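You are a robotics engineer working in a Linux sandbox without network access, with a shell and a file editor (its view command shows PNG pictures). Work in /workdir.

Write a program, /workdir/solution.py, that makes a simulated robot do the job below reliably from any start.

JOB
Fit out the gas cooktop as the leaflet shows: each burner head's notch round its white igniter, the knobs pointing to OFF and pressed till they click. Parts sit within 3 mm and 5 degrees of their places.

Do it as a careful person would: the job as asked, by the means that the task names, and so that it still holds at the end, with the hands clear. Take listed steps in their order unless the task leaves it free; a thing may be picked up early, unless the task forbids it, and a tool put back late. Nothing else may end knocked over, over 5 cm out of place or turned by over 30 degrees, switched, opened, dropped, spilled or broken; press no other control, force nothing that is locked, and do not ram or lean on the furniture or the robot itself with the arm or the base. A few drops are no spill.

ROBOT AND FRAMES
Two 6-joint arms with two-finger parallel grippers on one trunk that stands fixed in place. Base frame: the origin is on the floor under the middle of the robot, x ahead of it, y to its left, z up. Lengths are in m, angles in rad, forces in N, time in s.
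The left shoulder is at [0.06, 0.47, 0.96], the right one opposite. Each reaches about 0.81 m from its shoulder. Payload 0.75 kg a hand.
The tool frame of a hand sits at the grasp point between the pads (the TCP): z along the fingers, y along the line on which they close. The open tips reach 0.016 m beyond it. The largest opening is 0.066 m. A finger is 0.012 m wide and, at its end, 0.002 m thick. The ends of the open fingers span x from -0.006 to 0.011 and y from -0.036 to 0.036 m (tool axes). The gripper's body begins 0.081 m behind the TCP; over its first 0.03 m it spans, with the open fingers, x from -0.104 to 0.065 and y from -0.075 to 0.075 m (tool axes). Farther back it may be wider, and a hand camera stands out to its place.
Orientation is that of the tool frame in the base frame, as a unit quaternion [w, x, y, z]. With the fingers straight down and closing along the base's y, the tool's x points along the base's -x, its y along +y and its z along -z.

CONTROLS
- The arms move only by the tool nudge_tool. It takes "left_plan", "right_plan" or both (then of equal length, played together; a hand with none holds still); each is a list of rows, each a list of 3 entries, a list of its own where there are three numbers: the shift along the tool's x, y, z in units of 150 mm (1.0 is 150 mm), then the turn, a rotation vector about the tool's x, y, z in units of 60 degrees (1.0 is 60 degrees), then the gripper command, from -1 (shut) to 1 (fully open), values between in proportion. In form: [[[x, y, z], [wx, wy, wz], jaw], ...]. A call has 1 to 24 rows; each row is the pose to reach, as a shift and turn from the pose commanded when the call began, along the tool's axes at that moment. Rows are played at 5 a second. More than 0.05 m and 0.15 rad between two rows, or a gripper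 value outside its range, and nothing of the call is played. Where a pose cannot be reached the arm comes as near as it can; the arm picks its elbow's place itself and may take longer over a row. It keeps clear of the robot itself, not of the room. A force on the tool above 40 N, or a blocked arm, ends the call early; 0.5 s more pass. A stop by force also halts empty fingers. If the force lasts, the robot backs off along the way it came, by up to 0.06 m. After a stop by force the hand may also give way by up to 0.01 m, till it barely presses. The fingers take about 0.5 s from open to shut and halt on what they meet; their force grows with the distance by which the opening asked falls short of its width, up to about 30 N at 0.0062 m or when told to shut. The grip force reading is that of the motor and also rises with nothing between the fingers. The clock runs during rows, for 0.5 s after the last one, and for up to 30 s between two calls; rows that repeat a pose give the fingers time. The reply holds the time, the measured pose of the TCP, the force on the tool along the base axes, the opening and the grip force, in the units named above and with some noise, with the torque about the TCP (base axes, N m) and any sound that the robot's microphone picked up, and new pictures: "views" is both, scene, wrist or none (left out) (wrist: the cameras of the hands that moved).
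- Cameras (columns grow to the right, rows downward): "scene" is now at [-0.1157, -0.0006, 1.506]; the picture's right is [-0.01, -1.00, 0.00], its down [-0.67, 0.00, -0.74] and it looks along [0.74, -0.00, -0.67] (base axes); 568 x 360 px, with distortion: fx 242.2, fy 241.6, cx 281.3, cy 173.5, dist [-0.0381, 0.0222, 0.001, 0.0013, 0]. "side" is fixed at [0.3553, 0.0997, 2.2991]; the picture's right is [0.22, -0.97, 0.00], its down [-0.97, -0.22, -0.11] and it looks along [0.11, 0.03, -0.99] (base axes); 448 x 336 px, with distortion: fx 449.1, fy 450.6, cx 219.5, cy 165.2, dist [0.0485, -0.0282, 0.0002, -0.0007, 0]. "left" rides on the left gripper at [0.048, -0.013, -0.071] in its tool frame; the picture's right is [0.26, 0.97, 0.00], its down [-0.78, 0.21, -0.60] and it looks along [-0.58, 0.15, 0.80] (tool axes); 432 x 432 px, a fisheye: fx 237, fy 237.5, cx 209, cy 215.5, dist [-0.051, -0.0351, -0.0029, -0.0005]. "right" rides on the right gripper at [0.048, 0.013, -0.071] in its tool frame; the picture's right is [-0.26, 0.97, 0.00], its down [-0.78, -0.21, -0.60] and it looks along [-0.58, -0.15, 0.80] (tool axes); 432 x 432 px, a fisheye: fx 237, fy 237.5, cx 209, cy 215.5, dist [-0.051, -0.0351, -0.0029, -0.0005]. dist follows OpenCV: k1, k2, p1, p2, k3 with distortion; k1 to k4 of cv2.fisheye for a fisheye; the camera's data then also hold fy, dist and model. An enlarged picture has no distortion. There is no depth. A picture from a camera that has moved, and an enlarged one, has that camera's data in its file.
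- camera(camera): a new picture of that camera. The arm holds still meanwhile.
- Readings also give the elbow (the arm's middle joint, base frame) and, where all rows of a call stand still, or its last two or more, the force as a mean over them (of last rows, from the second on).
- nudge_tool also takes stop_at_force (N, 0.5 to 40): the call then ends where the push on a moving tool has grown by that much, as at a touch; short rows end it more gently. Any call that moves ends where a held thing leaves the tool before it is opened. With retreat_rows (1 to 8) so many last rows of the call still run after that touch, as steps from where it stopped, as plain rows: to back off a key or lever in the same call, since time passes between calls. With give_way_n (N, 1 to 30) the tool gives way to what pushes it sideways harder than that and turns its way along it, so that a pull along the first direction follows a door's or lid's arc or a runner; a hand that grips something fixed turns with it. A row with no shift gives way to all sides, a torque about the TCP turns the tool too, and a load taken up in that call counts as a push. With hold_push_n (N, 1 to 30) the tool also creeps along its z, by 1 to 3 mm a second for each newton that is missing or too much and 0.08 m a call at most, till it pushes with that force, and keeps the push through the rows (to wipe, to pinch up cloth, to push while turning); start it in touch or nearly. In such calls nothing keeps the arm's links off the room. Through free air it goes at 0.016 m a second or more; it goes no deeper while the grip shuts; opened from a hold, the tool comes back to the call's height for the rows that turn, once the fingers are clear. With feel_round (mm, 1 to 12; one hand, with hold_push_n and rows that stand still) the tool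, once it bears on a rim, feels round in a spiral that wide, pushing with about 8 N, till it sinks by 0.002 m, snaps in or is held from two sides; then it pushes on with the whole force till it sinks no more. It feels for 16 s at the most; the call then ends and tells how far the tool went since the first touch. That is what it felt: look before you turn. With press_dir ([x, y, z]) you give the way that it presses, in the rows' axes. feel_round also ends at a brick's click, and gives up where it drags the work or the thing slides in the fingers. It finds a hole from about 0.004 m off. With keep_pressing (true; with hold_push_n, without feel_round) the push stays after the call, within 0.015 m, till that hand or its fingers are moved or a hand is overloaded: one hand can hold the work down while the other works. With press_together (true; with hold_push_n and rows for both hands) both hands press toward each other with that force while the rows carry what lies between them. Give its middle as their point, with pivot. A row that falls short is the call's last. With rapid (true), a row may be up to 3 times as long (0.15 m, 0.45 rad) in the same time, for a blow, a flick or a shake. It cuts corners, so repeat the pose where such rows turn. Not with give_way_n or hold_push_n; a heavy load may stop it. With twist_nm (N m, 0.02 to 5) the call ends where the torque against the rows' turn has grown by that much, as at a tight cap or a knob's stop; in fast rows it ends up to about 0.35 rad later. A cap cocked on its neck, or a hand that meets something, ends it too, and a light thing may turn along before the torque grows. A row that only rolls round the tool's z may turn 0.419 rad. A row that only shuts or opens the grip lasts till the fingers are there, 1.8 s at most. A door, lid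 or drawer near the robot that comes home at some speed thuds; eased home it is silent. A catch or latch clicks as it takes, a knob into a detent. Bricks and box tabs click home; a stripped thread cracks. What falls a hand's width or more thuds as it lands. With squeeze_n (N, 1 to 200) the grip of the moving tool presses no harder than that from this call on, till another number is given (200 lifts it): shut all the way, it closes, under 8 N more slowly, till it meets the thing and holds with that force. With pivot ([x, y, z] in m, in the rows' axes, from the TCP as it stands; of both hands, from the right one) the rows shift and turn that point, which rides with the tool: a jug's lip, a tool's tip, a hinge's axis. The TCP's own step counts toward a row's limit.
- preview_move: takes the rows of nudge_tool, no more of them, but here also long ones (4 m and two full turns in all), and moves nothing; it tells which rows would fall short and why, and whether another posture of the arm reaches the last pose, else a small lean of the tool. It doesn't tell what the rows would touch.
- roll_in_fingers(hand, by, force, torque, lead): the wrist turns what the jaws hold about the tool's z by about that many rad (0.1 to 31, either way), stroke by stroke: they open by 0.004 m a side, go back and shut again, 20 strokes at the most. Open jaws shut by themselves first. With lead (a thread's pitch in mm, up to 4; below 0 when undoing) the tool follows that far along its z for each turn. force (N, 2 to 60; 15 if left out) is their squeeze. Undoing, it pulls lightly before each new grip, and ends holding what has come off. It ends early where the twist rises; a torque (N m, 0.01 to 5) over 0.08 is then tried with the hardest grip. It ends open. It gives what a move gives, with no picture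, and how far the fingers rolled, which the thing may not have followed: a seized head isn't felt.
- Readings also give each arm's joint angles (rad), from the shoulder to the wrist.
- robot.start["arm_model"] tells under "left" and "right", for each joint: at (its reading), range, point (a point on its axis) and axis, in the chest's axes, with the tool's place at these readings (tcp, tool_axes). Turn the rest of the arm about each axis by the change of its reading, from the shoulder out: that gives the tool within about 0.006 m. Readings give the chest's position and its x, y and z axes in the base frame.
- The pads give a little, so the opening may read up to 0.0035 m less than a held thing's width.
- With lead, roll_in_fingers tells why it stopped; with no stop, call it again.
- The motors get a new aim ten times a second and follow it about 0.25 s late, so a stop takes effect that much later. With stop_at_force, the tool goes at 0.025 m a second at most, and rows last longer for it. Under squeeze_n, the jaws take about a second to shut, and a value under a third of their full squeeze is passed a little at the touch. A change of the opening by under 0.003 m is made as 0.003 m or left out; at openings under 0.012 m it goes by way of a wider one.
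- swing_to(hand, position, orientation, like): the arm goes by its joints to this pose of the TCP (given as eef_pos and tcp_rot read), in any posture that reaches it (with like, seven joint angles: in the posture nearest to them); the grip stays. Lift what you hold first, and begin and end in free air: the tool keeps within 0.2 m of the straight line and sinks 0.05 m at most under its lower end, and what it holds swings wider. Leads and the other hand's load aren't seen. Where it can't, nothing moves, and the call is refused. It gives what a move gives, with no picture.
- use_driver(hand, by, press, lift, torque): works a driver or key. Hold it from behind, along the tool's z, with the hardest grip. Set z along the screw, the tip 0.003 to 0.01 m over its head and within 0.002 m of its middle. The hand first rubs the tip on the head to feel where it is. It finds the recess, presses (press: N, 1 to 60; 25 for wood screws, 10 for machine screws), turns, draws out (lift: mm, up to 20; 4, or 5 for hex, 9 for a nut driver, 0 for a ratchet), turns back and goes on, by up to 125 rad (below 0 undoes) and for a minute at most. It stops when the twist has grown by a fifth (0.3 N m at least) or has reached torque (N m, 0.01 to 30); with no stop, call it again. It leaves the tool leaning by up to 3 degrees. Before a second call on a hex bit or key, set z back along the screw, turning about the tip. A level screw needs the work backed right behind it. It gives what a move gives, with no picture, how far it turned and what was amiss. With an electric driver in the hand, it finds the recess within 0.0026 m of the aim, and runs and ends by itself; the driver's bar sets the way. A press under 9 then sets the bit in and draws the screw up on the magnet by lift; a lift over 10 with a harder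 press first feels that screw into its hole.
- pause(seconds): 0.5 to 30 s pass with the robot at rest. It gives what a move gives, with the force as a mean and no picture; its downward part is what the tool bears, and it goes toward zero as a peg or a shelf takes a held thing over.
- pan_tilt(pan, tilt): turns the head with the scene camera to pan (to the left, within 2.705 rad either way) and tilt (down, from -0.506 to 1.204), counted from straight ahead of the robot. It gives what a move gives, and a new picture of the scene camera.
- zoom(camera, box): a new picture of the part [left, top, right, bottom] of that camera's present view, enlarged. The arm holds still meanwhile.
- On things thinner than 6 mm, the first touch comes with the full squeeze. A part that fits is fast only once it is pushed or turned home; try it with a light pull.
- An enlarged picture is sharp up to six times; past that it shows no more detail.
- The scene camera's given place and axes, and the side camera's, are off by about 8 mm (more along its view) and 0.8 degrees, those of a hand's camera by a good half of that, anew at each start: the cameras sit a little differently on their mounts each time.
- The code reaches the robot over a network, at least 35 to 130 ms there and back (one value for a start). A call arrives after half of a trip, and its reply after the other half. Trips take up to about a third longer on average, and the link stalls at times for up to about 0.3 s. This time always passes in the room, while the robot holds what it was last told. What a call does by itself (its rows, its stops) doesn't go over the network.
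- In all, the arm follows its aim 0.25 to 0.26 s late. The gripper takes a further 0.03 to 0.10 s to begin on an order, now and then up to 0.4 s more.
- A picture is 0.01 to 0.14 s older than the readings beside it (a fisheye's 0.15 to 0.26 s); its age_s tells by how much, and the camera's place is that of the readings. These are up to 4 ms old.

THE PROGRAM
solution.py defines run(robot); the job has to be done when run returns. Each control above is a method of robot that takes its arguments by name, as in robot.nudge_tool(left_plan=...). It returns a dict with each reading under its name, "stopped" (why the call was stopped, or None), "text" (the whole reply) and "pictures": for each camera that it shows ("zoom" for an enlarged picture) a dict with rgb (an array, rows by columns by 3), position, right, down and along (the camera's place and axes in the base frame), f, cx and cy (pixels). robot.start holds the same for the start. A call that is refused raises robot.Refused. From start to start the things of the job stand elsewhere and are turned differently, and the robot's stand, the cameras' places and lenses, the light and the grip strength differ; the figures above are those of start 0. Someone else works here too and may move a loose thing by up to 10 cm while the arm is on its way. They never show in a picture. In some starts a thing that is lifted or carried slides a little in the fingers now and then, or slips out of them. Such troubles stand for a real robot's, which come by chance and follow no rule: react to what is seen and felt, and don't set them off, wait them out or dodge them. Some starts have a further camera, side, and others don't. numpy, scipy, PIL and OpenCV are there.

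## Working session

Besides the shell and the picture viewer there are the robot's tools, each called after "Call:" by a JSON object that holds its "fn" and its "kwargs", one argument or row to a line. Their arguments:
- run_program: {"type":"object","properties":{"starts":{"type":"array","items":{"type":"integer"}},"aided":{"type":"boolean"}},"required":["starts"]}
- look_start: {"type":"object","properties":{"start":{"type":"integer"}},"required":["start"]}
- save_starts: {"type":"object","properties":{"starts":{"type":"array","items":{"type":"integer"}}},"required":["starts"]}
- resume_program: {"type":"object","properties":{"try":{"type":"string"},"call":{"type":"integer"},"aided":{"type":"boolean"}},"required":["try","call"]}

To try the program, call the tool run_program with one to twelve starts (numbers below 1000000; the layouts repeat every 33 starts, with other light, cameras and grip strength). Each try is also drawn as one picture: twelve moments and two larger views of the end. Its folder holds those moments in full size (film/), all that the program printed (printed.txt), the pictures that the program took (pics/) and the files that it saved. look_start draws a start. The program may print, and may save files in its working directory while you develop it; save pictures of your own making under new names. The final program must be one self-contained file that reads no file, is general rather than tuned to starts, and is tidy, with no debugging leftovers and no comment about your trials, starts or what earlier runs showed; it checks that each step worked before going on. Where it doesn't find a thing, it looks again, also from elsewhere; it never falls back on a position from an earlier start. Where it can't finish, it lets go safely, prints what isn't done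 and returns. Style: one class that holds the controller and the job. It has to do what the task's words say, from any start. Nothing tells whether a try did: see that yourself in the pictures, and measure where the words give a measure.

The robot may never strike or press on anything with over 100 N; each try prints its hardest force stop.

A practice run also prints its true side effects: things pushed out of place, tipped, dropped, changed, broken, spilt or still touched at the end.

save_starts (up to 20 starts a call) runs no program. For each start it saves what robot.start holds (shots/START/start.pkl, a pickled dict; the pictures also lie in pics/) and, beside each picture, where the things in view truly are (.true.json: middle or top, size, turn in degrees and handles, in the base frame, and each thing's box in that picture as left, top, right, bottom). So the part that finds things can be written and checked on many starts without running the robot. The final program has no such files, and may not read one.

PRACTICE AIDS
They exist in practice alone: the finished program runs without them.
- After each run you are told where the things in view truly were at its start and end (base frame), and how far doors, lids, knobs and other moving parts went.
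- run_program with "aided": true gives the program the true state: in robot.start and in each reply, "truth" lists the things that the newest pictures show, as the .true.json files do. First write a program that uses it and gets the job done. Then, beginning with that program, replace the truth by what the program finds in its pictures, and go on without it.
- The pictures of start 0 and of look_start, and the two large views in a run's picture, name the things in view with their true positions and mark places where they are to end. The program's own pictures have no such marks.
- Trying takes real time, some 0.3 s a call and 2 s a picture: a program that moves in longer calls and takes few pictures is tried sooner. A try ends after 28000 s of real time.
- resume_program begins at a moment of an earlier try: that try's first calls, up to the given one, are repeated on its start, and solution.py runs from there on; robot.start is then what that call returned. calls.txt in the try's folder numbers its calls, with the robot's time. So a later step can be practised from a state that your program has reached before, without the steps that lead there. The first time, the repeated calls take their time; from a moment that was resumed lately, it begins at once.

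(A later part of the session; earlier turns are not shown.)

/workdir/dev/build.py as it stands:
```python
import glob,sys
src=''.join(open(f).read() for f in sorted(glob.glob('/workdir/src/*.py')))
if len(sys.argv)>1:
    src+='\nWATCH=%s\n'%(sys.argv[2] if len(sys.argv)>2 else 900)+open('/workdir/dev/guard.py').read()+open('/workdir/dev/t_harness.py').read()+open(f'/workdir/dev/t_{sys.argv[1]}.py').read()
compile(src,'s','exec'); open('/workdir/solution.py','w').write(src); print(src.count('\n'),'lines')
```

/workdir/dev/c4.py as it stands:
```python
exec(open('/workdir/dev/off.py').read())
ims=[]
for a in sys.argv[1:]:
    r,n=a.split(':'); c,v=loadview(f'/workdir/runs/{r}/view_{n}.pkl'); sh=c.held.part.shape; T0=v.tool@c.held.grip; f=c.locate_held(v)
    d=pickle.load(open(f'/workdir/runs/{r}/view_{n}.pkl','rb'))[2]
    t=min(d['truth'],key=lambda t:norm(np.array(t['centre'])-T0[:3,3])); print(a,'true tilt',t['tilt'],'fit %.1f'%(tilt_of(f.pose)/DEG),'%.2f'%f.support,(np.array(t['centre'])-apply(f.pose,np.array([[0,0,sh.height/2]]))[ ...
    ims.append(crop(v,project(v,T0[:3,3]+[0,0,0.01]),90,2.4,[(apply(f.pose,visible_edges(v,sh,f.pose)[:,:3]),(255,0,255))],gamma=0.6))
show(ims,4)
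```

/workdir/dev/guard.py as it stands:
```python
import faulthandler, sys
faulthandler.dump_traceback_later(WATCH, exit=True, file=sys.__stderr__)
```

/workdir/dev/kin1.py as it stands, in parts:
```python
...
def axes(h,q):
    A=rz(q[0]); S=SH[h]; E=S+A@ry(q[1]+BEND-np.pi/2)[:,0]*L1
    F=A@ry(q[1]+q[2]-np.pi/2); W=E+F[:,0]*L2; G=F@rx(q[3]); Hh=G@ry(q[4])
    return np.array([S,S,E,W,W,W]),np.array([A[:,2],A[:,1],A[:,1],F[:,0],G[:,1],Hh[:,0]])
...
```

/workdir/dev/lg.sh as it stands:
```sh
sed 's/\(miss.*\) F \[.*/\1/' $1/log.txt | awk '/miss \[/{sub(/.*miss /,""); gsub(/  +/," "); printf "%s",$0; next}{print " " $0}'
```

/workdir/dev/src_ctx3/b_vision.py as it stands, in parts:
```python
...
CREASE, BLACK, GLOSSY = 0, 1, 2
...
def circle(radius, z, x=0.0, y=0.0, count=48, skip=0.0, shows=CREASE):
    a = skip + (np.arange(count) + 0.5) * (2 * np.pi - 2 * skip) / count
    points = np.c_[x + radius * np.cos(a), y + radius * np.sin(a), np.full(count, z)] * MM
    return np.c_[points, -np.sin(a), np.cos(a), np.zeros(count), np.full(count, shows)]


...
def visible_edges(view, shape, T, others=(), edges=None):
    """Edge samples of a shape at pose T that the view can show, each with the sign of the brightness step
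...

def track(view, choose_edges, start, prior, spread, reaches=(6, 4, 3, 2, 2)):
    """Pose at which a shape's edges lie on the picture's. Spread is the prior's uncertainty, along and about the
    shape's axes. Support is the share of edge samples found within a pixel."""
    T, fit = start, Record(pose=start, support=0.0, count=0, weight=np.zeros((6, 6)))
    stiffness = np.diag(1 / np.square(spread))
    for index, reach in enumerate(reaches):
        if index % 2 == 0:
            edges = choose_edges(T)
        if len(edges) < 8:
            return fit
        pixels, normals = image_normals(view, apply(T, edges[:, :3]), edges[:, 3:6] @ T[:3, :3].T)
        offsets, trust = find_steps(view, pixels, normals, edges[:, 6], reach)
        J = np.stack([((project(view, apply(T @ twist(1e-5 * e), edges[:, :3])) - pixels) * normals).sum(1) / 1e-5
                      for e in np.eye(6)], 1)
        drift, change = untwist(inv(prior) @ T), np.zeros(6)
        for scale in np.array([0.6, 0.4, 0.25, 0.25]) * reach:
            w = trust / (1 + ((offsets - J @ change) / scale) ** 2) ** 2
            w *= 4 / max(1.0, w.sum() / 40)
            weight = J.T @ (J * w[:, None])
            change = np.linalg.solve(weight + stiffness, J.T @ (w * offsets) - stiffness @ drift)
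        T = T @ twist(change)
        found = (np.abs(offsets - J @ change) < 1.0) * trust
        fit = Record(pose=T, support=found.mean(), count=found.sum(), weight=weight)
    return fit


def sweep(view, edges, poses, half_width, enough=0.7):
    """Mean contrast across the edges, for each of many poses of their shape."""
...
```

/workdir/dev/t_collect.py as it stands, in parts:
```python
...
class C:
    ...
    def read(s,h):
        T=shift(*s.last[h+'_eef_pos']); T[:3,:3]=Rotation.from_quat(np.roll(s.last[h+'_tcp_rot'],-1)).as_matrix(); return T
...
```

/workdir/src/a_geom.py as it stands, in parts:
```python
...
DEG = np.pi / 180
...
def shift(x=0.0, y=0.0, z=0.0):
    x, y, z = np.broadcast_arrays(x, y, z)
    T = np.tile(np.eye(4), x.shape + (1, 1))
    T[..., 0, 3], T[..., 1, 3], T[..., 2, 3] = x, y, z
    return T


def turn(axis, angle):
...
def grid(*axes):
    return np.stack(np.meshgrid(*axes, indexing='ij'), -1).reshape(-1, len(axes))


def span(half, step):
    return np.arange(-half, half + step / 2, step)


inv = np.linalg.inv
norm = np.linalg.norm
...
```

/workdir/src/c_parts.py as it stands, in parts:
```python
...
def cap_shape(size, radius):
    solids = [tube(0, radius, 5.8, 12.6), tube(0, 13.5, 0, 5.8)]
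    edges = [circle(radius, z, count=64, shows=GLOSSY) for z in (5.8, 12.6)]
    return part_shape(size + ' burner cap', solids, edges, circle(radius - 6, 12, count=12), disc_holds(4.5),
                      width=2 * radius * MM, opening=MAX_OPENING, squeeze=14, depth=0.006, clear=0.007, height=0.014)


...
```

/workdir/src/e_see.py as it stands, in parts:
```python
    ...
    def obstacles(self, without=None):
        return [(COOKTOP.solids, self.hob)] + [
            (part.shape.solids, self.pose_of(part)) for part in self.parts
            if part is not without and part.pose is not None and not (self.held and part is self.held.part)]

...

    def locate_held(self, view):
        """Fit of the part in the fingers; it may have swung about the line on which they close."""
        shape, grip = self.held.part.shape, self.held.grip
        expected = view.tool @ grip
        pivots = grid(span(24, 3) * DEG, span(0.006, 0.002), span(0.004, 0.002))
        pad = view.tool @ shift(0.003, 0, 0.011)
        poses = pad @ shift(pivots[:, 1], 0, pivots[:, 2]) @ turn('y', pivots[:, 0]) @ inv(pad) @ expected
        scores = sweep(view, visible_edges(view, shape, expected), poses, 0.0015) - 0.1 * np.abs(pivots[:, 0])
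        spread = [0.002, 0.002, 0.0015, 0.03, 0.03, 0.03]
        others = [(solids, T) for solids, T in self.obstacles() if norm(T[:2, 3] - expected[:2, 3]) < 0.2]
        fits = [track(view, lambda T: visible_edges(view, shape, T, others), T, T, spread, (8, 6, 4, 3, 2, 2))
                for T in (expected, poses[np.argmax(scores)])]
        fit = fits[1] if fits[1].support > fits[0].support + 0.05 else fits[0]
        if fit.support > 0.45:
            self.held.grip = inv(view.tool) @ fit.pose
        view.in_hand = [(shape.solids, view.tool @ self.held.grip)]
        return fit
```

```bash
cd /workdir; python3 - <<'E'
import re
p='src/b_vision.py'; s=open(p).read()
s=s.replace('''def track(view, choose_edges, start, prior, spread, reaches=(6, 4, 3, 2, 2)):
    """Pose at which a shape's edges lie on the picture's. Spread is the prior's uncertainty, along and about the
    shape's axes. Support is the share of edge samples found within a pixel."""
    T, fit = start, Record(pose=start, support=0.0, count=0, weight=np.zeros((6, 6)))
    stiffness = np.diag(1 / np.square(spread))
''','''def track(view, choose_edges, start, prior, spread, reaches=(6, 4, 3, 2, 2), axes=np.eye(3)):
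    """Pose at which a shape's edges lie on the picture's. Spread is the prior's uncertainty, along and about the
    axes (rows, in the shape's frame). Support is the share of edge samples found within a pixel."""
    T, fit = start, Record(pose=start, support=0.0, count=0, weight=np.zeros((6, 6)))
    stiffness = np.kron(np.eye(2), axes).T @ np.diag(1 / np.square(spread)) @ np.kron(np.eye(2), axes)
''')
open(p,'w').write(s)
p='src/c_parts.py'; s=open(p).read()
s=s.replace('''    edges = [circle(radius, z, count=64, shows=GLOSSY) for z in (5.8, 12.6)]
''','''    edges = [circle(radius, 5.8, count=64, shows=GLOSSY), circle(radius, 12.6, count=64)]
''')
open(p,'w').write(s)
p='src/e_see.py'; s=open(p).read()
a=s.index('    def locate_held'); 
s=s[:a]+'''    def locate_held(self, view):
        """Fit of the part in the fingers; it may have slid on the pads or swung about the line on which they close."""
        shape, grip = self.held.part.shape, self.held.grip
        expected = view.tool @ grip
        others = [(solids, T) for solids, T in self.obstacles() if norm(T[:2, 3] - expected[:2, 3]) < 0.2]

        def fit_from(T, reaches):
            return track(view, lambda T: visible_edges(view, shape, T, others), T, T,
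                         [0.0015, 0.0007, 0.001, 0.01, 0.02, 0.02], reaches, grip[:3, :3])

        slides = grid(span(24, 3) * DEG, span(0.008, 0.002), span(0.008, 0.002))
        pad = view.tool @ shift(0.003, 0, 0.011)
        poses = pad @ shift(slides[:, 1], 0, slides[:, 2]) @ turn('y', slides[:, 0]) @ inv(pad) @ expected
        scores = sweep(view, visible_edges(view, shape, expected), poses, 0.0015) - 0.1 * np.abs(slides[:, 0])
        fit = fit_from(expected, (4, 3, 3, 2, 2))
        for other in (fit_from(expected, (8, 6, 4, 3, 2, 2)), fit_from(poses[np.argmax(scores)], (6, 4, 3, 2, 2))):
            fit = other if other.support > fit.support + 0.08 else fit
        if fit.support > 0.45:
            self.held.grip = inv(view.tool) @ fit.pose
        view.in_hand = [(shape.solids, view.tool @ self.held.grip)]
        return fit
'''
open(p,'w').write(s)
E
grep -h "held" runs/024_start*/log.txt | head -5; for r in 0 1 2 3; do grep -E "PLAN.*cap|held" runs/024_start$r/log.txt | awk '/PLAN/{f=1} f&&/held/{printf "024_start'$r':%s ", $1}'; done
```

```text
41  held [-6.4 0.1 -3.6 | 1.5 0.3 -0.2] sup 0.64 56 tilt 1.3 op 0.0016
44  held [0.3 -0.4 1.0 | -0.0 0.9 -0.4] sup 0.72 63 tilt 1.2 op 0.0016
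47  held [0.0 -0.2 0.4 | -0.1 -0.0 0.0] sup 0.74 65 tilt 0.2 op 0.0016
70  held [0.8 0.3 -1.2 | -0.6 0.2 0.1] sup 0.77 79 tilt 1.1 op 0.0016
72  held [-0.1 -0.3 -0.4 | -0.5 -0.2 -0.1] sup 0.66 67 tilt 0.4 op 0.0016
024_start1:160 024_start1:162 024_start1:166 024_start1:189 024_start1:192 024_start1:194 024_start1:214 024_start2:140 024_start2:142 024_start2:144 024_start3:138 
```

```bash
cd /workdir; timeout 200 python3 dev/c4.py 024_start1:160 024_start1:162 024_start1:166 024_start1:189 024_start1:192 024_start1:214 024_start2:140 024_start3:138
```

```text
024_start1:160 true tilt 0 fit 0.2 0.61 [-4.97  0.73  0.15]
024_start1:162 true tilt 2 fit 4.1 0.67 [-7.17  5.51  3.07]
024_start1:166 true tilt 2 fit 1.2 0.65 [-7.26  3.84  0.62]
024_start1:189 true tilt 1 fit 0.7 0.75 [-3.73  0.85  0.96]
024_start1:192 true tilt 2 fit 2.4 0.79 [-7.08  3.77  1.65]
024_start1:214 true tilt 1 fit 1.5 0.90 [-2.06  3.98  2.42]
024_start2:140 true tilt 1 fit 1.0 0.55 [0.07 3.98 1.8 ]
024_start3:138 true tilt 1 fit 0.3 0.62 [ 0.16 -3.27  0.93]
```

View /workdir/pics/m.png

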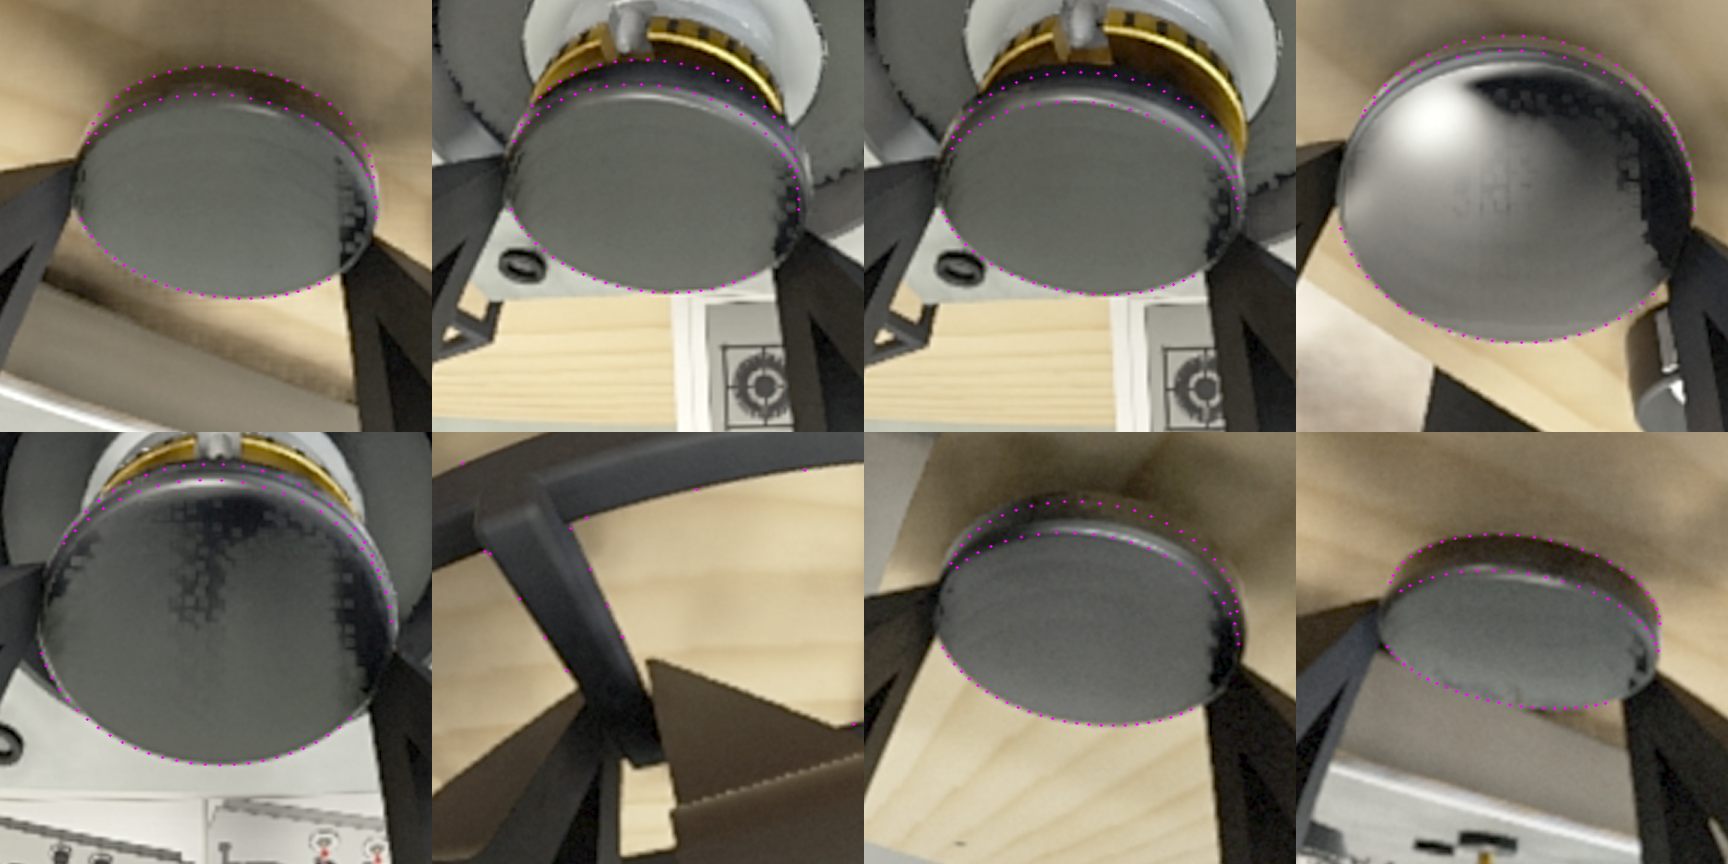

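```bash
cd /workdir; python3 dev/build.py b 3000
```

```text
1356 lines
```

Call:
{"fn": "run_program", "kwargs": {
  "starts": [0,1,2,3],
  "aided": true
}}

```text
start 0: the program ran to its end; ended at 350 s after 210 calls; force stops 2, the hardest at 40 N; side effects: hob grate small is still touched; hob grate small does not stay where it was left; picture: runs/028_start0/film.png
truly, at the start (base frame, m): gas cooktop middle [0.57, 0.16, 0.777], turned -90.0 degrees; drip ring middle [0.449, 0.623, 0.747], turned -31.0 degrees; large burner head middle [0.376, -0.051, 0.752], turned 12.0 degrees; large burner cap middle [0.372, 0.239, 0.747], turned -180.0 degrees; burner grate middle [0.647, 0.569, 0.765], turned -84.0 degrees; knob bezel middle [0.368, 0.464, 0.744], turned -73.0 degrees; drip ring middle [0.436, -0.292, 0.747], turned 1.0 degrees; small burner head middle [0.372, 0.353, 0.752], turned 156.0 degrees; small burner cap middle [0.372, 0.059, 0.747], turned -93.0 degrees; burner grate middle [0.66, -0.257, 0.765], turned 43.0 degrees; knob bezel middle [0.462, -0.168, 0.744], turned -98.0 degrees; control knob middle [0.46, 0.458, 0.752], turned -98.0 degrees; control knob middle [0.366, 0.156, 0.752], turned 108.0 degrees
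truly, at the end (base frame, m): gas cooktop middle [0.57, 0.16, 0.777], turned -90.0 degrees; drip ring middle [0.599, 0.277, 0.793], turned -105.0 degrees; large burner head middle [0.598, 0.278, 0.804], turned -90.0 degrees; large burner cap middle [0.597, 0.278, 0.817], turned 91.0 degrees; burner grate middle [0.647, 0.569, 0.765], turned -84.0 degrees; knob bezel middle [0.368, 0.464, 0.744], turned -73.0 degrees; drip ring middle [0.597, 0.042, 0.793], turned 110.0 degrees; small burner head middle [0.599, 0.042, 0.804], turned -91.0 degrees; small burner cap middle [0.599, 0.042, 0.817], turned -137.0 degrees; burner grate middle [0.552, 0.047, 0.821], turned 58.0 degrees; knob bezel middle [0.462, -0.168, 0.744], turned -98.0 degrees; control knob middle [0.46, 0.458, 0.752], turned -98.0 degrees; control knob middle [0.366, 0.156, 0.752], turned 108.0 degrees; leaflet middle [0.839, 0.211, 0.873], turned -87.0 degrees
6 ['207 stopped in row 3 (right hand): the force on the to', "EXC Setback('stopped in row 3 (right hand): the force on the tool passed its limit a"]

start 1: the program ran to its end; ended at 509 s after 273 calls; force stops 0; side effects: none; picture: runs/028_start1/film.png
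truly, at the start (base frame, m): gas cooktop middle [0.584, 0.212, 0.777], turned -95.0 degrees; drip ring middle [0.368, 0.68, 0.747], turned 33.0 degrees; large burner head middle [0.377, 0.02, 0.752], turned 89.0 degrees; large burner cap middle [0.375, 0.322, 0.747], turned -90.0 degrees; burner grate middle [0.601, 0.572, 0.765], turned 3.0 degrees; knob bezel middle [0.46, 0.526, 0.744], turned 73.0 degrees; drip ring middle [0.493, -0.246, 0.747], turned -80.0 degrees; small burner head middle [0.36, 0.407, 0.752], turned 42.0 degrees; small burner cap middle [0.368, 0.109, 0.747], turned -16.0 degrees; burner grate middle [0.688, -0.158, 0.765], turned 19.0 degrees; knob bezel middle [0.426, -0.115, 0.744], turned -64.0 degrees; control knob middle [0.363, 0.248, 0.752], turned -8.0 degrees; control knob middle [0.356, 0.18, 0.752], turned -29.0 degrees
truly, at the end (base frame, m): gas cooktop middle [0.584, 0.211, 0.777], turned -95.0 degrees; drip ring middle [0.621, 0.326, 0.793], turned 26.0 degrees; large burner head middle [0.377, 0.02, 0.752], turned 89.0 degrees; large burner cap middle [0.375, 0.322, 0.747], turned -90.0 degrees; burner grate middle [0.601, 0.572, 0.765], turned 3.0 degrees; knob bezel middle [0.46, 0.526, 0.744], turned 73.0 degrees; drip ring middle [0.603, 0.091, 0.793], turned -108.0 degrees; small burner head middle [0.615, 0.081, 0.814], turned -96.0 degrees; small burner cap middle [0.368, 0.109, 0.747], turned -16.0 degrees; burner grate middle [0.688, -0.158, 0.765], turned 19.0 degrees; knob bezel middle [0.426, -0.115, 0.744], turned -64.0 degrees; control knob middle [0.363, 0.248, 0.752], turned -8.0 degrees; control knob middle [0.356, 0.18, 0.752], turned -29.0 degrees
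2 ['232 the small burner head does not show in its place', '242 the small burner head is not where it was', '252 the small burner head is not where it was', '262 the small burner head is not where it was']

start 2: the program ran to its end; ended at 565 s after 322 calls; force stops 2, the hardest at 40 N; side effects: hob grate small is still touched; hob grate small does not stay where it was left; picture: runs/028_start2/film.png
truly, at the start (base frame, m): gas cooktop middle [0.536, 0.203, 0.777], turned -88.0 degrees; drip ring middle [0.391, 0.666, 0.747], turned -55.0 degrees; large burner head middle [0.335, 0.089, 0.752], turned -7.0 degrees; large burner cap middle [0.342, 0.319, 0.747], turned -87.0 degrees; burner grate middle [0.68, 0.662, 0.765], turned -132.0 degrees; knob bezel middle [0.489, 0.512, 0.744], turned -149.0 degrees; drip ring middle [0.354, -0.276, 0.747], turned 122.0 degrees; small burner head middle [0.329, 0.425, 0.752], turned 90.0 degrees; small burner cap middle [0.286, -0.146, 0.747], turned -82.0 degrees; burner grate middle [0.574, -0.254, 0.765], turned 129.0 degrees; knob bezel middle [0.303, -0.04, 0.744], turned -103.0 degrees; control knob middle [0.302, 0.24, 0.752], turned 172.0 degrees; control knob middle [0.308, 0.171, 0.752], turned 20.0 degrees
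truly, at the end (base frame, m): gas cooktop middle [0.537, 0.203, 0.777], turned -88.0 degrees; drip ring middle [0.562, 0.323, 0.796], turned -73.0 degrees; large burner head middle [0.561, 0.321, 0.804], turned -88.0 degrees; large burner cap middle [0.561, 0.321, 0.817], turned -110.0 degrees; burner grate middle [0.68, 0.662, 0.765], turned -132.0 degrees; knob bezel middle [0.489, 0.512, 0.744], turned -149.0 degrees; drip ring middle [0.57, 0.084, 0.793], turned 33.0 degrees; small burner head middle [0.569, 0.085, 0.804], turned -85.0 degrees; small burner cap middle [0.568, 0.086, 0.817], turned -51.0 degrees; burner grate middle [0.359, -0.126, 0.791], turned 99.0 degrees; knob bezel middle [0.303, -0.04, 0.744], turned -103.0 degrees; control knob middle [0.302, 0.24, 0.752], turned 172.0 degrees; control knob middle [0.308, 0.171, 0.752], turned 20.0 degrees
6 ['252 stopped in row 4 (left hand): the held thing left ', '319 stopped in row 4 (left hand): the force on the too', "EXC Setback('stopped in row 3 (left hand): the force on the tool passed its limit at"]

start 3: the program ran to its end; ended at 351 s after 238 calls; force stops 0; side effects: hob head small is still touched; picture: runs/028_start3/film.png
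truly, at the start (base frame, m): gas cooktop middle [0.58, 0.128, 0.777], turned -98.0 degrees; drip ring middle [0.455, 0.604, 0.747], turned -22.0 degrees; large burner head middle [0.356, -0.025, 0.752], turned 176.0 degrees; large burner cap middle [0.356, 0.294, 0.747], turned -60.0 degrees; burner grate middle [0.726, 0.505, 0.765], turned 152.0 degrees; knob bezel middle [0.454, 0.458, 0.744], turned -67.0 degrees; drip ring middle [0.412, -0.272, 0.747], turned -134.0 degrees; small burner head middle [0.332, 0.449, 0.752], turned -102.0 degrees; small burner cap middle [0.375, 0.048, 0.747], turned -90.0 degrees; burner grate middle [0.633, -0.241, 0.765], turned 99.0 degrees; knob bezel middle [0.346, -0.106, 0.744], turned 20.0 degrees; control knob middle [0.356, 0.196, 0.752], turned 151.0 degrees; control knob middle [0.348, 0.121, 0.752], turned 160.0 degrees
truly, at the end (base frame, m): gas cooktop middle [0.58, 0.128, 0.777], turned -98.0 degrees; drip ring middle [0.624, 0.241, 0.793], turned -107.0 degrees; large burner head middle [0.356, -0.025, 0.752], turned 176.0 degrees; large burner cap middle [0.356, 0.294, 0.747], turned -60.0 degrees; burner grate middle [0.726, 0.505, 0.765], turned 152.0 degrees; knob bezel middle [0.454, 0.458, 0.744], turned -67.0 degrees; drip ring middle [0.593, 0.008, 0.793], turned -31.0 degrees; small burner head middle [0.589, 0.011, 0.839], turned -112.0 degrees; small burner cap middle [0.375, 0.048, 0.747], turned -90.0 degrees; burner grate middle [0.633, -0.241, 0.765], turned 99.0 degrees; knob bezel middle [0.346, -0.106, 0.744], turned 20.0 degrees; control knob middle [0.356, 0.196, 0.752], turned 151.0 degrees; control knob middle [0.348, 0.121, 0.752], turned 160.0 degrees; leaflet middle [0.878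, 0.138, 0.873], turned -90.0 degrees
2 ['233 the small burner head does not show in the fingers', "EXC Setback('the small burner head does not show in the fingers')"]
```

```bash
cd /workdir; sh dev/lg.sh runs/028_start0 | cut -c1-330 | sed -n '/MARK.*calib/,$p' | grep -v "^ [0-9]* *hob" | tail -75
```

```text
[ 0.6 -0.1 1.1] 149  part small burner cap [0.2 0.3 -0.4 | 0.1 -0.2 0.0] sup 0.59 54
[ 0.2 0.4 -0.1] 153  held [-0.5 0.5 -1.6 | -0.3 -0.7 0.6] sup 0.65 44 tilt 1.0 op 0.0492
 155  held [0.1 -0.4 0.5 | -0.3 0.6 0.6] sup 0.68 46 tilt 1.1 op 0.0492
[-0.3 1.5 -4. ] 157  held [-0.2 0.2 0.4 | -0.1 -0.1 0.2] sup 0.60 41 tilt 0.4 op 0.0492
[-1.1 0.7 -4.5][-1.9 2.4 -5. ][-1.5 2.1 -3.7][ 2.5 -1.4 3.8][1.1 0.2 0.3][ 1.2 -1.7 2.2][ 0.2 -0.8 2. ] 165  lower [0.2 -0.8 12.0 | -0.4 -0.2 0.2] -> [2.0 -2.2 3.5 | -0.6 -0.8 0.1] F [2.3, -2.0, 5.1]
 166  relax [2.3, -2.0, 5.1] -> [11.3, -8.9, -1.5] [-0.5 0.4 -2.6 | 0.1 0.2 -0.1]
 167  lower [1.4 -1.7 0.9 | -0.5 -0.6 0.0] -> [2.1 -2.2 -1.5 | -0.6 -0.9 0.2] F [11.3, -8.5, 3.2]
 167 INSERT small burner cap True TRUE (0.0 0.0 -0.0 tilt 0 yaw 0)
 168  relax [11.3, -8.5, 3.2] -> [4.9, -4.9, 0.3] [-0.0 -0.3 -0.1 | 0.0 0.0 -0.0]
 172  part small burner cap [0.6 -0.6 0.0 | -0.5 0.5 -0.0] sup 0.75 68
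 172 INSPECT small burner cap ok [0.9 -0.0 0.0 | -0.7 0.0 -0.0] TRUE (1.0 0.0 -0.0 tilt 0 yaw 0)
 === MARK 172 small burner cap t 291.4 cpu 39
 PLAN 4 large burner cap left lean 9 cost 1.8 final
 175  part large burner cap [-0.6 3.3 -2.3 | -0.1 -0.0 -0.0] sup 0.72 62
[ 0.6 -0.9 2.4] 177  part large burner cap [-0.2 0.0 0.2 | -0.0 0.0 -0.0] sup 0.73 62
[0.3 0.2 0.7] 181  held [-0.2 0.6 -1.2 | 0.4 0.4 -0.3] sup 0.68 48 tilt 0.5 op 0.0593
 184  held [-0.2 -0.5 0.9 | -1.4 -0.0 0.9] sup 0.74 51 tilt 1.6 op 0.0593
[ 0.4 1.6 -3.2] 186  held [-0.1 0.0 0.1 | -0.2 -0.0 0.2] sup 0.65 45 tilt 0.4 op 0.0593
[-0.2 1.4 -2.4][ 0.6 0.3 -2.1] 189  lower [0.6 0.3 7.9 | 0.1 -0.2 -0.1] -> [0.5 -0.4 1.7 | -0.1 -0.3 -0.0] F [3.0, -0.3, 2.7]
 189 INSERT large burner cap True TRUE (-1.0 0.0 3.0 tilt 2 yaw 0)
 190  relax [3.0, -0.3, 2.7] -> [-8.6, 4.0, -3.1] [-0.2 -0.0 -0.1 | 0.1 0.1 0.0]
 194  part large burner cap [-0.8 0.3 0.5 | -0.8 1.1 0.0] sup 0.63 53
 194 INSPECT large burner cap ok [-0.3 -0.8 0.5 | -1.1 -0.8 -0.0] TRUE (-1.0 0.0 -0.0 tilt 0 yaw 0)
 === MARK 194 large burner cap t 322.1 cpu 39
 PLAN 7 grate right lean 30 cost 10.8 stage [560.   50.  786.7]
 197  part grate [0.8 0.6 -0.7 | -0.1 0.1 0.1] sup 0.93 133
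[ 0.4 -0.9 -0.3] 199  part grate [0.1 0.3 -0.2 | -0.1 0.0 0.1] sup 0.97 99
[-0.3 -1.5 -0.4][-0.6 0.5 -1.6] 204  held [1.3 0.1 -0.0 | -0.3 1.3 0.1] sup 0.86 59 tilt 1.2 op 0.0067
 206  held [2.6 -0.0 0.1 | 0.0 2.7 0.0] sup 0.85 59 tilt 2.6 op 0.0067
 207 STOP stopped in row 3 (right hand): the force on the tool passed its limit at 40 N (the readings are from after the stop); the commanded pose is now the measured one
 207 TEXT stops so far: 1, the hardest at 40 N / stopped in row 3 (right hand): the force on the tool passed its limit at 40 N (the readings are from after the stop); the commanded pose is now the measured one
 === MARK 207 setback t 347.1 cpu 40
 SETBACK stopped in row 3 (right hand): the force on the tool passed its limit at 40 N (the readings are from after the stop); the commanded pose is now the measured one
 208 TEXT stops so far: 1, the hardest at 40 N
 209  held [-1.1 0.1 0.2 | -0.1 -1.4 -0.0] sup 0.84 59 tilt 0.7 op 0.0067
 210 STOP stopped in row 3 (right hand): the force on the tool passed its limit at 40 N (the readings are from after the stop); the commanded pose is now the measured one
 210 TEXT stops so far: 2, the hardest at 40 N / stopped in row 3 (right hand): the force on the tool passed its limit at 40 N (the readings are from after the stop); the commanded pose is now the measured one
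 Traceback (most recent call last):
   File "solution.py", line 1347, in run
     try: s.work_on(p); s.mark(p.shape.name)
          ~~~~~~~~~^^^
   File "solution.py", line 1243, in work_on
     (self.seat if move.final else self.put_down)(move.target)
     ~~~~~~~~~~~~~~~~~~~~~~~~~~~~~~~~~~~~~~~~~~~~^^^^^^^^^^^^^
   File "solution.py", line 1158, in put_down
     self.hover(target, 0.012, 0.002)
     ~~~~~~~~~~^^^^^^^^^^^^^^^^^^^^^^
   File "solution.py", line 1140, in hover
     self.settle(self.held.hand, shift(z=height) @ target @ inv(grip), apply(grip, shape.pegs), tolerance)
     ~~~~~~~~~~~^^^^^^^^^^^^^^^^^^^^^^^^^^^^^^^^^^^^^^^^^^^^^^^^^^^^^^^^^^^^^^^^^^^^^^^^^^^^^^^^^^^^^^^^^^
   File "solution.py", line 683, in settle
     self.play(hand, [way[0], self.rejoint(hand, way[0], side * 0.5 * DEG), *way])
     ~~~~~~~~~^^^^^^^^^^^^^^^^^^^^^^^^^^^^^^^^^^^^^^^^^^^^^^^^^^^^^^^^^^^^^^^^^^^^
   File "solution.py", line 611, in play
     raise Setback(reply['stopped'] or 'a pose was out of reach')
 <run_path>.Setback: stopped in row 3 (right hand): the force on the tool passed its limit at 40 N (the readings are from after the stop); the commanded pose is now the measured one
 
 During handling of the above exception, another exception occurred:
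 
 Traceback (most recent call last):
   File "solution.py", line 1351, in run
     s.start_over()
     ~~~~~~~~~~~~^^
   File "solution.py", line 1225, in start_over
     self.rise(self.held.hand, 0.03)
     ~~~~~~~~~^^^^^^^^^^^^^^^^^^^^^^
   File "solution.py", line 636, in rise
     self.glide(hand, gap(within_reach(hand, shift(z=height) @ self.target[hand]), self.target[hand])[:3], 0.012)
     ~~~~~~~~~~^^^^^^^^^^^^^^^^^^^^^^^^^^^^^^^^^^^^^^^^^^^^^^^^^^^^^^^^^^^^^^^^^^^^^^^^^^^^^^^^^^^^^^^^^^^^^^^^^^
   File "solution.py", line 632, in glide
     return self.play(hand, list(shift(*np.outer(way, shares)) @ self.target[hand]), **options)
            ~~~~~~~~~^^^^^^^^^^^^^^^^^^^^^^^^^^^^^^^^^^^^^^^^^^^^^^^^^^^^^^^^^^^^^^^^^^^^^^^^^^
   File "solution.py", line 611, in play
     raise Setback(reply['stopped'] or 'a pose was out of reach')
 <run_path>.Setback: stopped in row 3 (right hand): the force on the tool passed its limit at 40 N (the readings are from after the stop); the commanded pose is now the measured one
```

```bash
cd /workdir; cat > dev/st1.py <<'E'
exec(open('/workdir/dev/off.py').read())
r=sys.argv[1]
for n in sys.argv[2:]:
    f=glob.glob(f'/workdir/runs/{r}/*_{n}.pkl')[0]; d=pickle.load(open(f,'rb')); d=d if isinstance(d,dict) else d[-1]
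    rd=d['reading']; h=d['held']['hand'] if d['held'] else 'right'
    print(n,h,'q',np.array(rd[h+'_joint angles']),'pos',rd[h+'_eef_pos'],'F',rd[h+'_wrist_force'],'M',rd[h+'_moment'])
E
timeout 60 python3 dev/st1.py 028_start0 199 204 206 207 209;  timeout 60 python3 dev/st1.py 028_start2 319; sed -n 200,212p runs/028_start0/calls.txt | cut -c1-200; sh dev/lg.sh runs/028_start2 | cut -c1-250 | sed -n '/PLAN 7/,$p' | grep -v "^ [0-9]* *hob" | head -70
```

```text
199 right q [ 0.25  0.78  0.    1.29  0.39  0.63 -0.68] pos [0.6362, -0.2774, 0.8134] F [0.8, 1.5, 3.6] M [-0.03, 0.12, -0.01]
204 right q [ 0.25  0.78  0.    1.29  0.4   0.64 -0.69] pos [0.6352, -0.2757, 0.8146] F [4.4, 1.4, -13.6] M [-0.09, -0.02, 0.0]
206 right q [ 0.78  1.04  0.    0.6   0.13  0.96 -0.2 ] pos [0.5381, 0.0282, 0.8695] F [-19.3, -18.9, -4.7] M [0.04, -0.02, 0.05]
207 right q [ 0.77  1.03  0.    0.71  0.15  0.87 -0.23] pos [0.5346, 0.0245, 0.8416] F [-15.4, -13.5, -2.1] M [0.17, -0.15, -0.06]
209 right q [ 0.77  1.03  0.    0.7   0.15  0.86 -0.23] pos [0.5366, 0.0256, 0.8433] F [6.1, 4.6, -7.5] M [-0.26, 0.28, 0.06]
319 left q [ 1.03  1.    0.    0.79  0.2   1.03 -0.47] pos [0.3587, -0.0986, 0.818] F [-4.7, 8.2, -2.1] M [0.04, -0.08, 0.1]
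200 337.5 s nudge_tool
201 339.4 s nudge_tool
202 340.6 s nudge_tool
203 341.5 s nudge_tool
204 341.6 s camera
205 345.9 s nudge_tool
206 345.9 s camera
207 347.1 s nudge_tool
208 348.1 s nudge_tool
209 348.2 s camera
210 349.7 s nudge_tool
 PLAN 7 grate right lean 0 cost 7.3 stage [ 360.  -140.   739.9]
 286  part grate [-0.3 -1.9 -3.1 | -0.0 0.2 0.4] sup 1.00 104
[ 4.3 -2.9 -0.1][-0.8 0.2 -0.8] 289  part grate [-0.0 0.8 -0.0 | 0.0 0.1 -0.0] sup 1.00 92
[ 4. -2.6 -1.4][ 2. -1.4 -0.9][-1.4 1. -0.2][0.1 0.6 1.3] 296  held [0.0 -0.2 -0.3 | -0.0 -0.3 0.1] sup 1.00 66 tilt 0.1 op 0.0066
 298  held [0.1 0.1 0.0 | -0.1 0.1 -0.0] sup 1.00 65 tilt 0.2 op 0.0066
[ 4.7 -1.2 -1.1][ 1.4 -1.1 0.8] 301  lower [1.4 -1.0 12.3 | -0.3 0.1 0.1] -> [1.2 -1.2 0.1 | -0.1 -0.0 0.1] F [0.3, 0.7, -0.9]
 302  relax [0.3, 0.7, -0.9] -> [-1.8, -0.6, -4.9] [0.6 -1.3 -0.2 | -0.2 -0.1 0.1]
 === MARK 305 grate t 534.6 cpu 64
 PLAN 7 grate left lean 24 cost 3.7 final
 309  part grate [1.4 -2.0 0.1 | -0.0 -0.0 -0.2] sup 0.94 131
[-2.6 1.8 -4.7][1.3 0.7 1.7] 312  part grate [0.0 0.2 -0.2 | -0.0 -0.1 -0.0] sup 0.94 98
[ 0.5 2.1 -2.6][-2.2 -1.6 -0.2][0.5 0. 1.6] 318  held [-0.7 0.2 0.0 | -0.4 -0.4 0.0] sup 0.88 62 tilt 0.5 op 0.0066
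 319 STOP stopped in row 4 (left hand): the force on the tool passed its limit at 40 N (the readings are from after the stop); the commanded pose is now the measured one
 319 TEXT stops so far: 1, the hardest at 40 N / stopped in row 4 (left hand): the force on the tool passed its limit at 40 N (the readings are from after the stop); the commanded pose is now the measured one
 === MARK 319 setback t 561.8 cpu 65
 SETBACK stopped in row 4 (left hand): the force on the tool passed its limit at 40 N (the readings are from after the stop); the commanded pose is now the measured one
 320 TEXT stops so far: 1, the hardest at 40 N
 321  held [-0.0 0.0 0.0 | -0.0 -0.0 -0.0] sup 0.87 62 tilt 2.3 op 0.0066
 322 STOP stopped in row 3 (left hand): the force on the tool passed its limit at 40 N (the readings are from after the stop); the commanded pose is now the measured one
 322 TEXT stops so far: 2, the hardest at 40 N / stopped in row 3 (left hand): the force on the tool passed its limit at 40 N (the readings are from after the stop); the commanded pose is now the measured one
 Traceback (most recent call last):
   File "solution.py", line 1347, in run
     try: s.work_on(p); s.mark(p.shape.name)
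          ~~~~~~~~~^^^
   File "solution.py", line 1243, in work_on
     (self.seat if move.final else self.put_down)(move.target)
     ~~~~~~~~~~~~~~~~~~~~~~~~~~~~~~~~~~~~~~~~~~~~^^^^^^^^^^^^^
   File "solution.py", line 1190, in seat
     self.carry(shift(z=shape.clear + 0.015) @ target)
     ~~~~~~~~~~^^^^^^^^^^^^^^^^^^^^^^^^^^^^^^^^^^^^^^^
   File "solution.py", line 1135, in carry
     self.play(hand, [path[0], *path, path[-1], path[-1]])
     ~~~~~~~~~^^^^^^^^^^^^^^^^^^^^^^^^^^^^^^^^^^^^^^^^^^^^
   File "solution.py", line 611, in play
     raise Setback(reply['stopped'] or 'a pose was out of reach')
 <run_path>.Setback: stopped in row 4 (left hand): the force on the tool passed its limit at 40 N (the readings are from after the stop); the commanded pose is now the measured one
 
 During handling of the above exception, another exception occurred:
 
 Traceback (most recent call last):
   File "solution.py", line 1351, in run
     s.start_over()
     ~~~~~~~~~~~~^^
   File "solution.py", line 1225, in start_over
     self.rise(self.held.hand, 0.03)
     ~~~~~~~~~^^^^^^^^^^^^^^^^^^^^^^
   File "solution.py", line 636, in rise
     self.glide(hand, gap(within_reach(hand, shift(z=height) @ self.target[hand]), self.target[hand])[:3], 0.012)
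     ~~~~~~~~~~^^^^^^^^^^^^^^^^^^^^^^^^^^^^^^^^^^^^^^^^^^^^^^^^^^^^^^^^^^^^^^^^^^^^^^^^^^^^^^^^^^^^^^^^^^^^^^^^^^
   File "solution.py", line 632, in glide
     return self.play(hand, list(shift(*np.outer(way, shares)) @ self.target[hand]), **options)
            ~~~~~~~~~^^^^^^^^^^^^^^^^^^^^^^^^^^^^^^^^^^^^^^^^^^^^^^^^^^^^^^^^^^^^^^^^^^^^^^^^^^
   File "solution.py", line 611, in play
     raise Setback(reply['stopped'] or 'a pose was out of reach')
 <run_path>.Setback: stopped in row 3 (left hand): the force on the tool passed its limit at 40 N (the readings are from after the stop); the commanded pose is now the measured one
```

```bash
cd /workdir; cat dev/t_fr.py; ls dev; ls runs/027_start0 | head -30
```

```text
def run(robot):
    s=Dev(robot); rng=np.random.default_rng(int(robot.start['left_eef_pos'][0]*1e4)); out=[]
    for h in HANDS: s.swing_home(h)
    def both(Q):
        plans={}
        for h in HANDS:
            rows=[]
            for q in Q[h]:
                T=forward(h,q); st=untwist(inv(s.command[h])@T); rows.append([(st[:3]/0.15).tolist(),(st[3:]/(60*DEG)).tolist(),1.0])
            plans[h+'_plan']=rows
        r=s.call('nudge_tool',**plans)
        for h in HANDS: s.command[h]=forward(h,Q[h][-1]); out.append((h,Q[h],inverse(h,s.read_pose(h)),r[h+'_wrist_force']))
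        if r['stopped'] or 'commanded pose is now' in r['text']: raise RuntimeError(r['text'])
    try:
      for k in range(9):
        goal={}
        for h in HANDS:
            for _ in range(500):
                az=rng.uniform(-0.35,0.2) if h=='left' else rng.uniform(0.15,0.4)
                T=shift(*SHOULDER[h][:2],0.9)@turn('z',az)@shift(rng.uniform(0.33,0.72))@aim(rng.uniform(-0.7,0.7),rng.uniform(0,0.7),rng.uniform(-1,1)); q=inverse(h,T)
                if joint_room(q)>0.1 and T[0,3]<0.7: break
            goal[h]=q
        q0={h:inverse(h,s.command[h]) for h in HANDS}
        path={h:q0[h]+(goal[h]-q0[h])*np.linspace(0,1,45)[1:,None] for h in HANDS}
        both({h:path[h][:22] for h in HANDS}); both({h:path[h][22:] for h in HANDS})
        cur={h:goal[h].copy() for h in HANDS}; sg=rng.choice([-1,1],6)
        for step in (3.0,-3.5,-0.5,-0.5,1.0,0.5,0.5,0.5,0.5,0.5):
            n=2 if abs(step)>2 else 1
            both({h:cur[h]+sg*step*DEG*np.arange(1,n+1)[:,None]/n for h in HANDS})
            for h in HANDS: cur[h]=cur[h]+sg*step*DEG
    except Exception: traceback.print_exc(file=LOG); print('EXC')
    pickle.dump(out,open('fr.pkl','wb'))
ba1.py
ba2.py
base0.py
build.py
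c1.py
c2.py
c3.py
c4.py
cal.pkl
cal.py
fing.pkl
fing.py
fr1.py
geo.py
geo2.py
geo3.py
geo4.py
guard.py
kin1.py
kin2.py
lay2.py
ld.py
lg.sh
mock0.py
mont.py
off.py
plan1.py
poses.pkl
r1.py
r2.py
r3.py
reach.py
src_ctx3
st1.py
t_a.py
t_b.py
t_collect.py
t_fr.py
t_harness.py
t_start.py
v1.py
vis0.py
calls.txt
film
film.png
fit_0035.png
fit_0037.png
fit_0042.png
fit_0046.png
fit_0053.png
fit_0055.png
fit_0060.png
fit_0064.png
fit_0071.png
fit_0073.png
fit_0079.png
fit_0083.png
fit_0090.png
fit_0092.png
fit_0097.png
fit_0101.png
fit_0109.png
fit_0111.png
fit_0116.png
fit_0120.png
fit_0127.png
fit_0129.png
fit_0134.png
fit_0138.png
fit_0145.png
fit_0147.png
fit_0152.png
```

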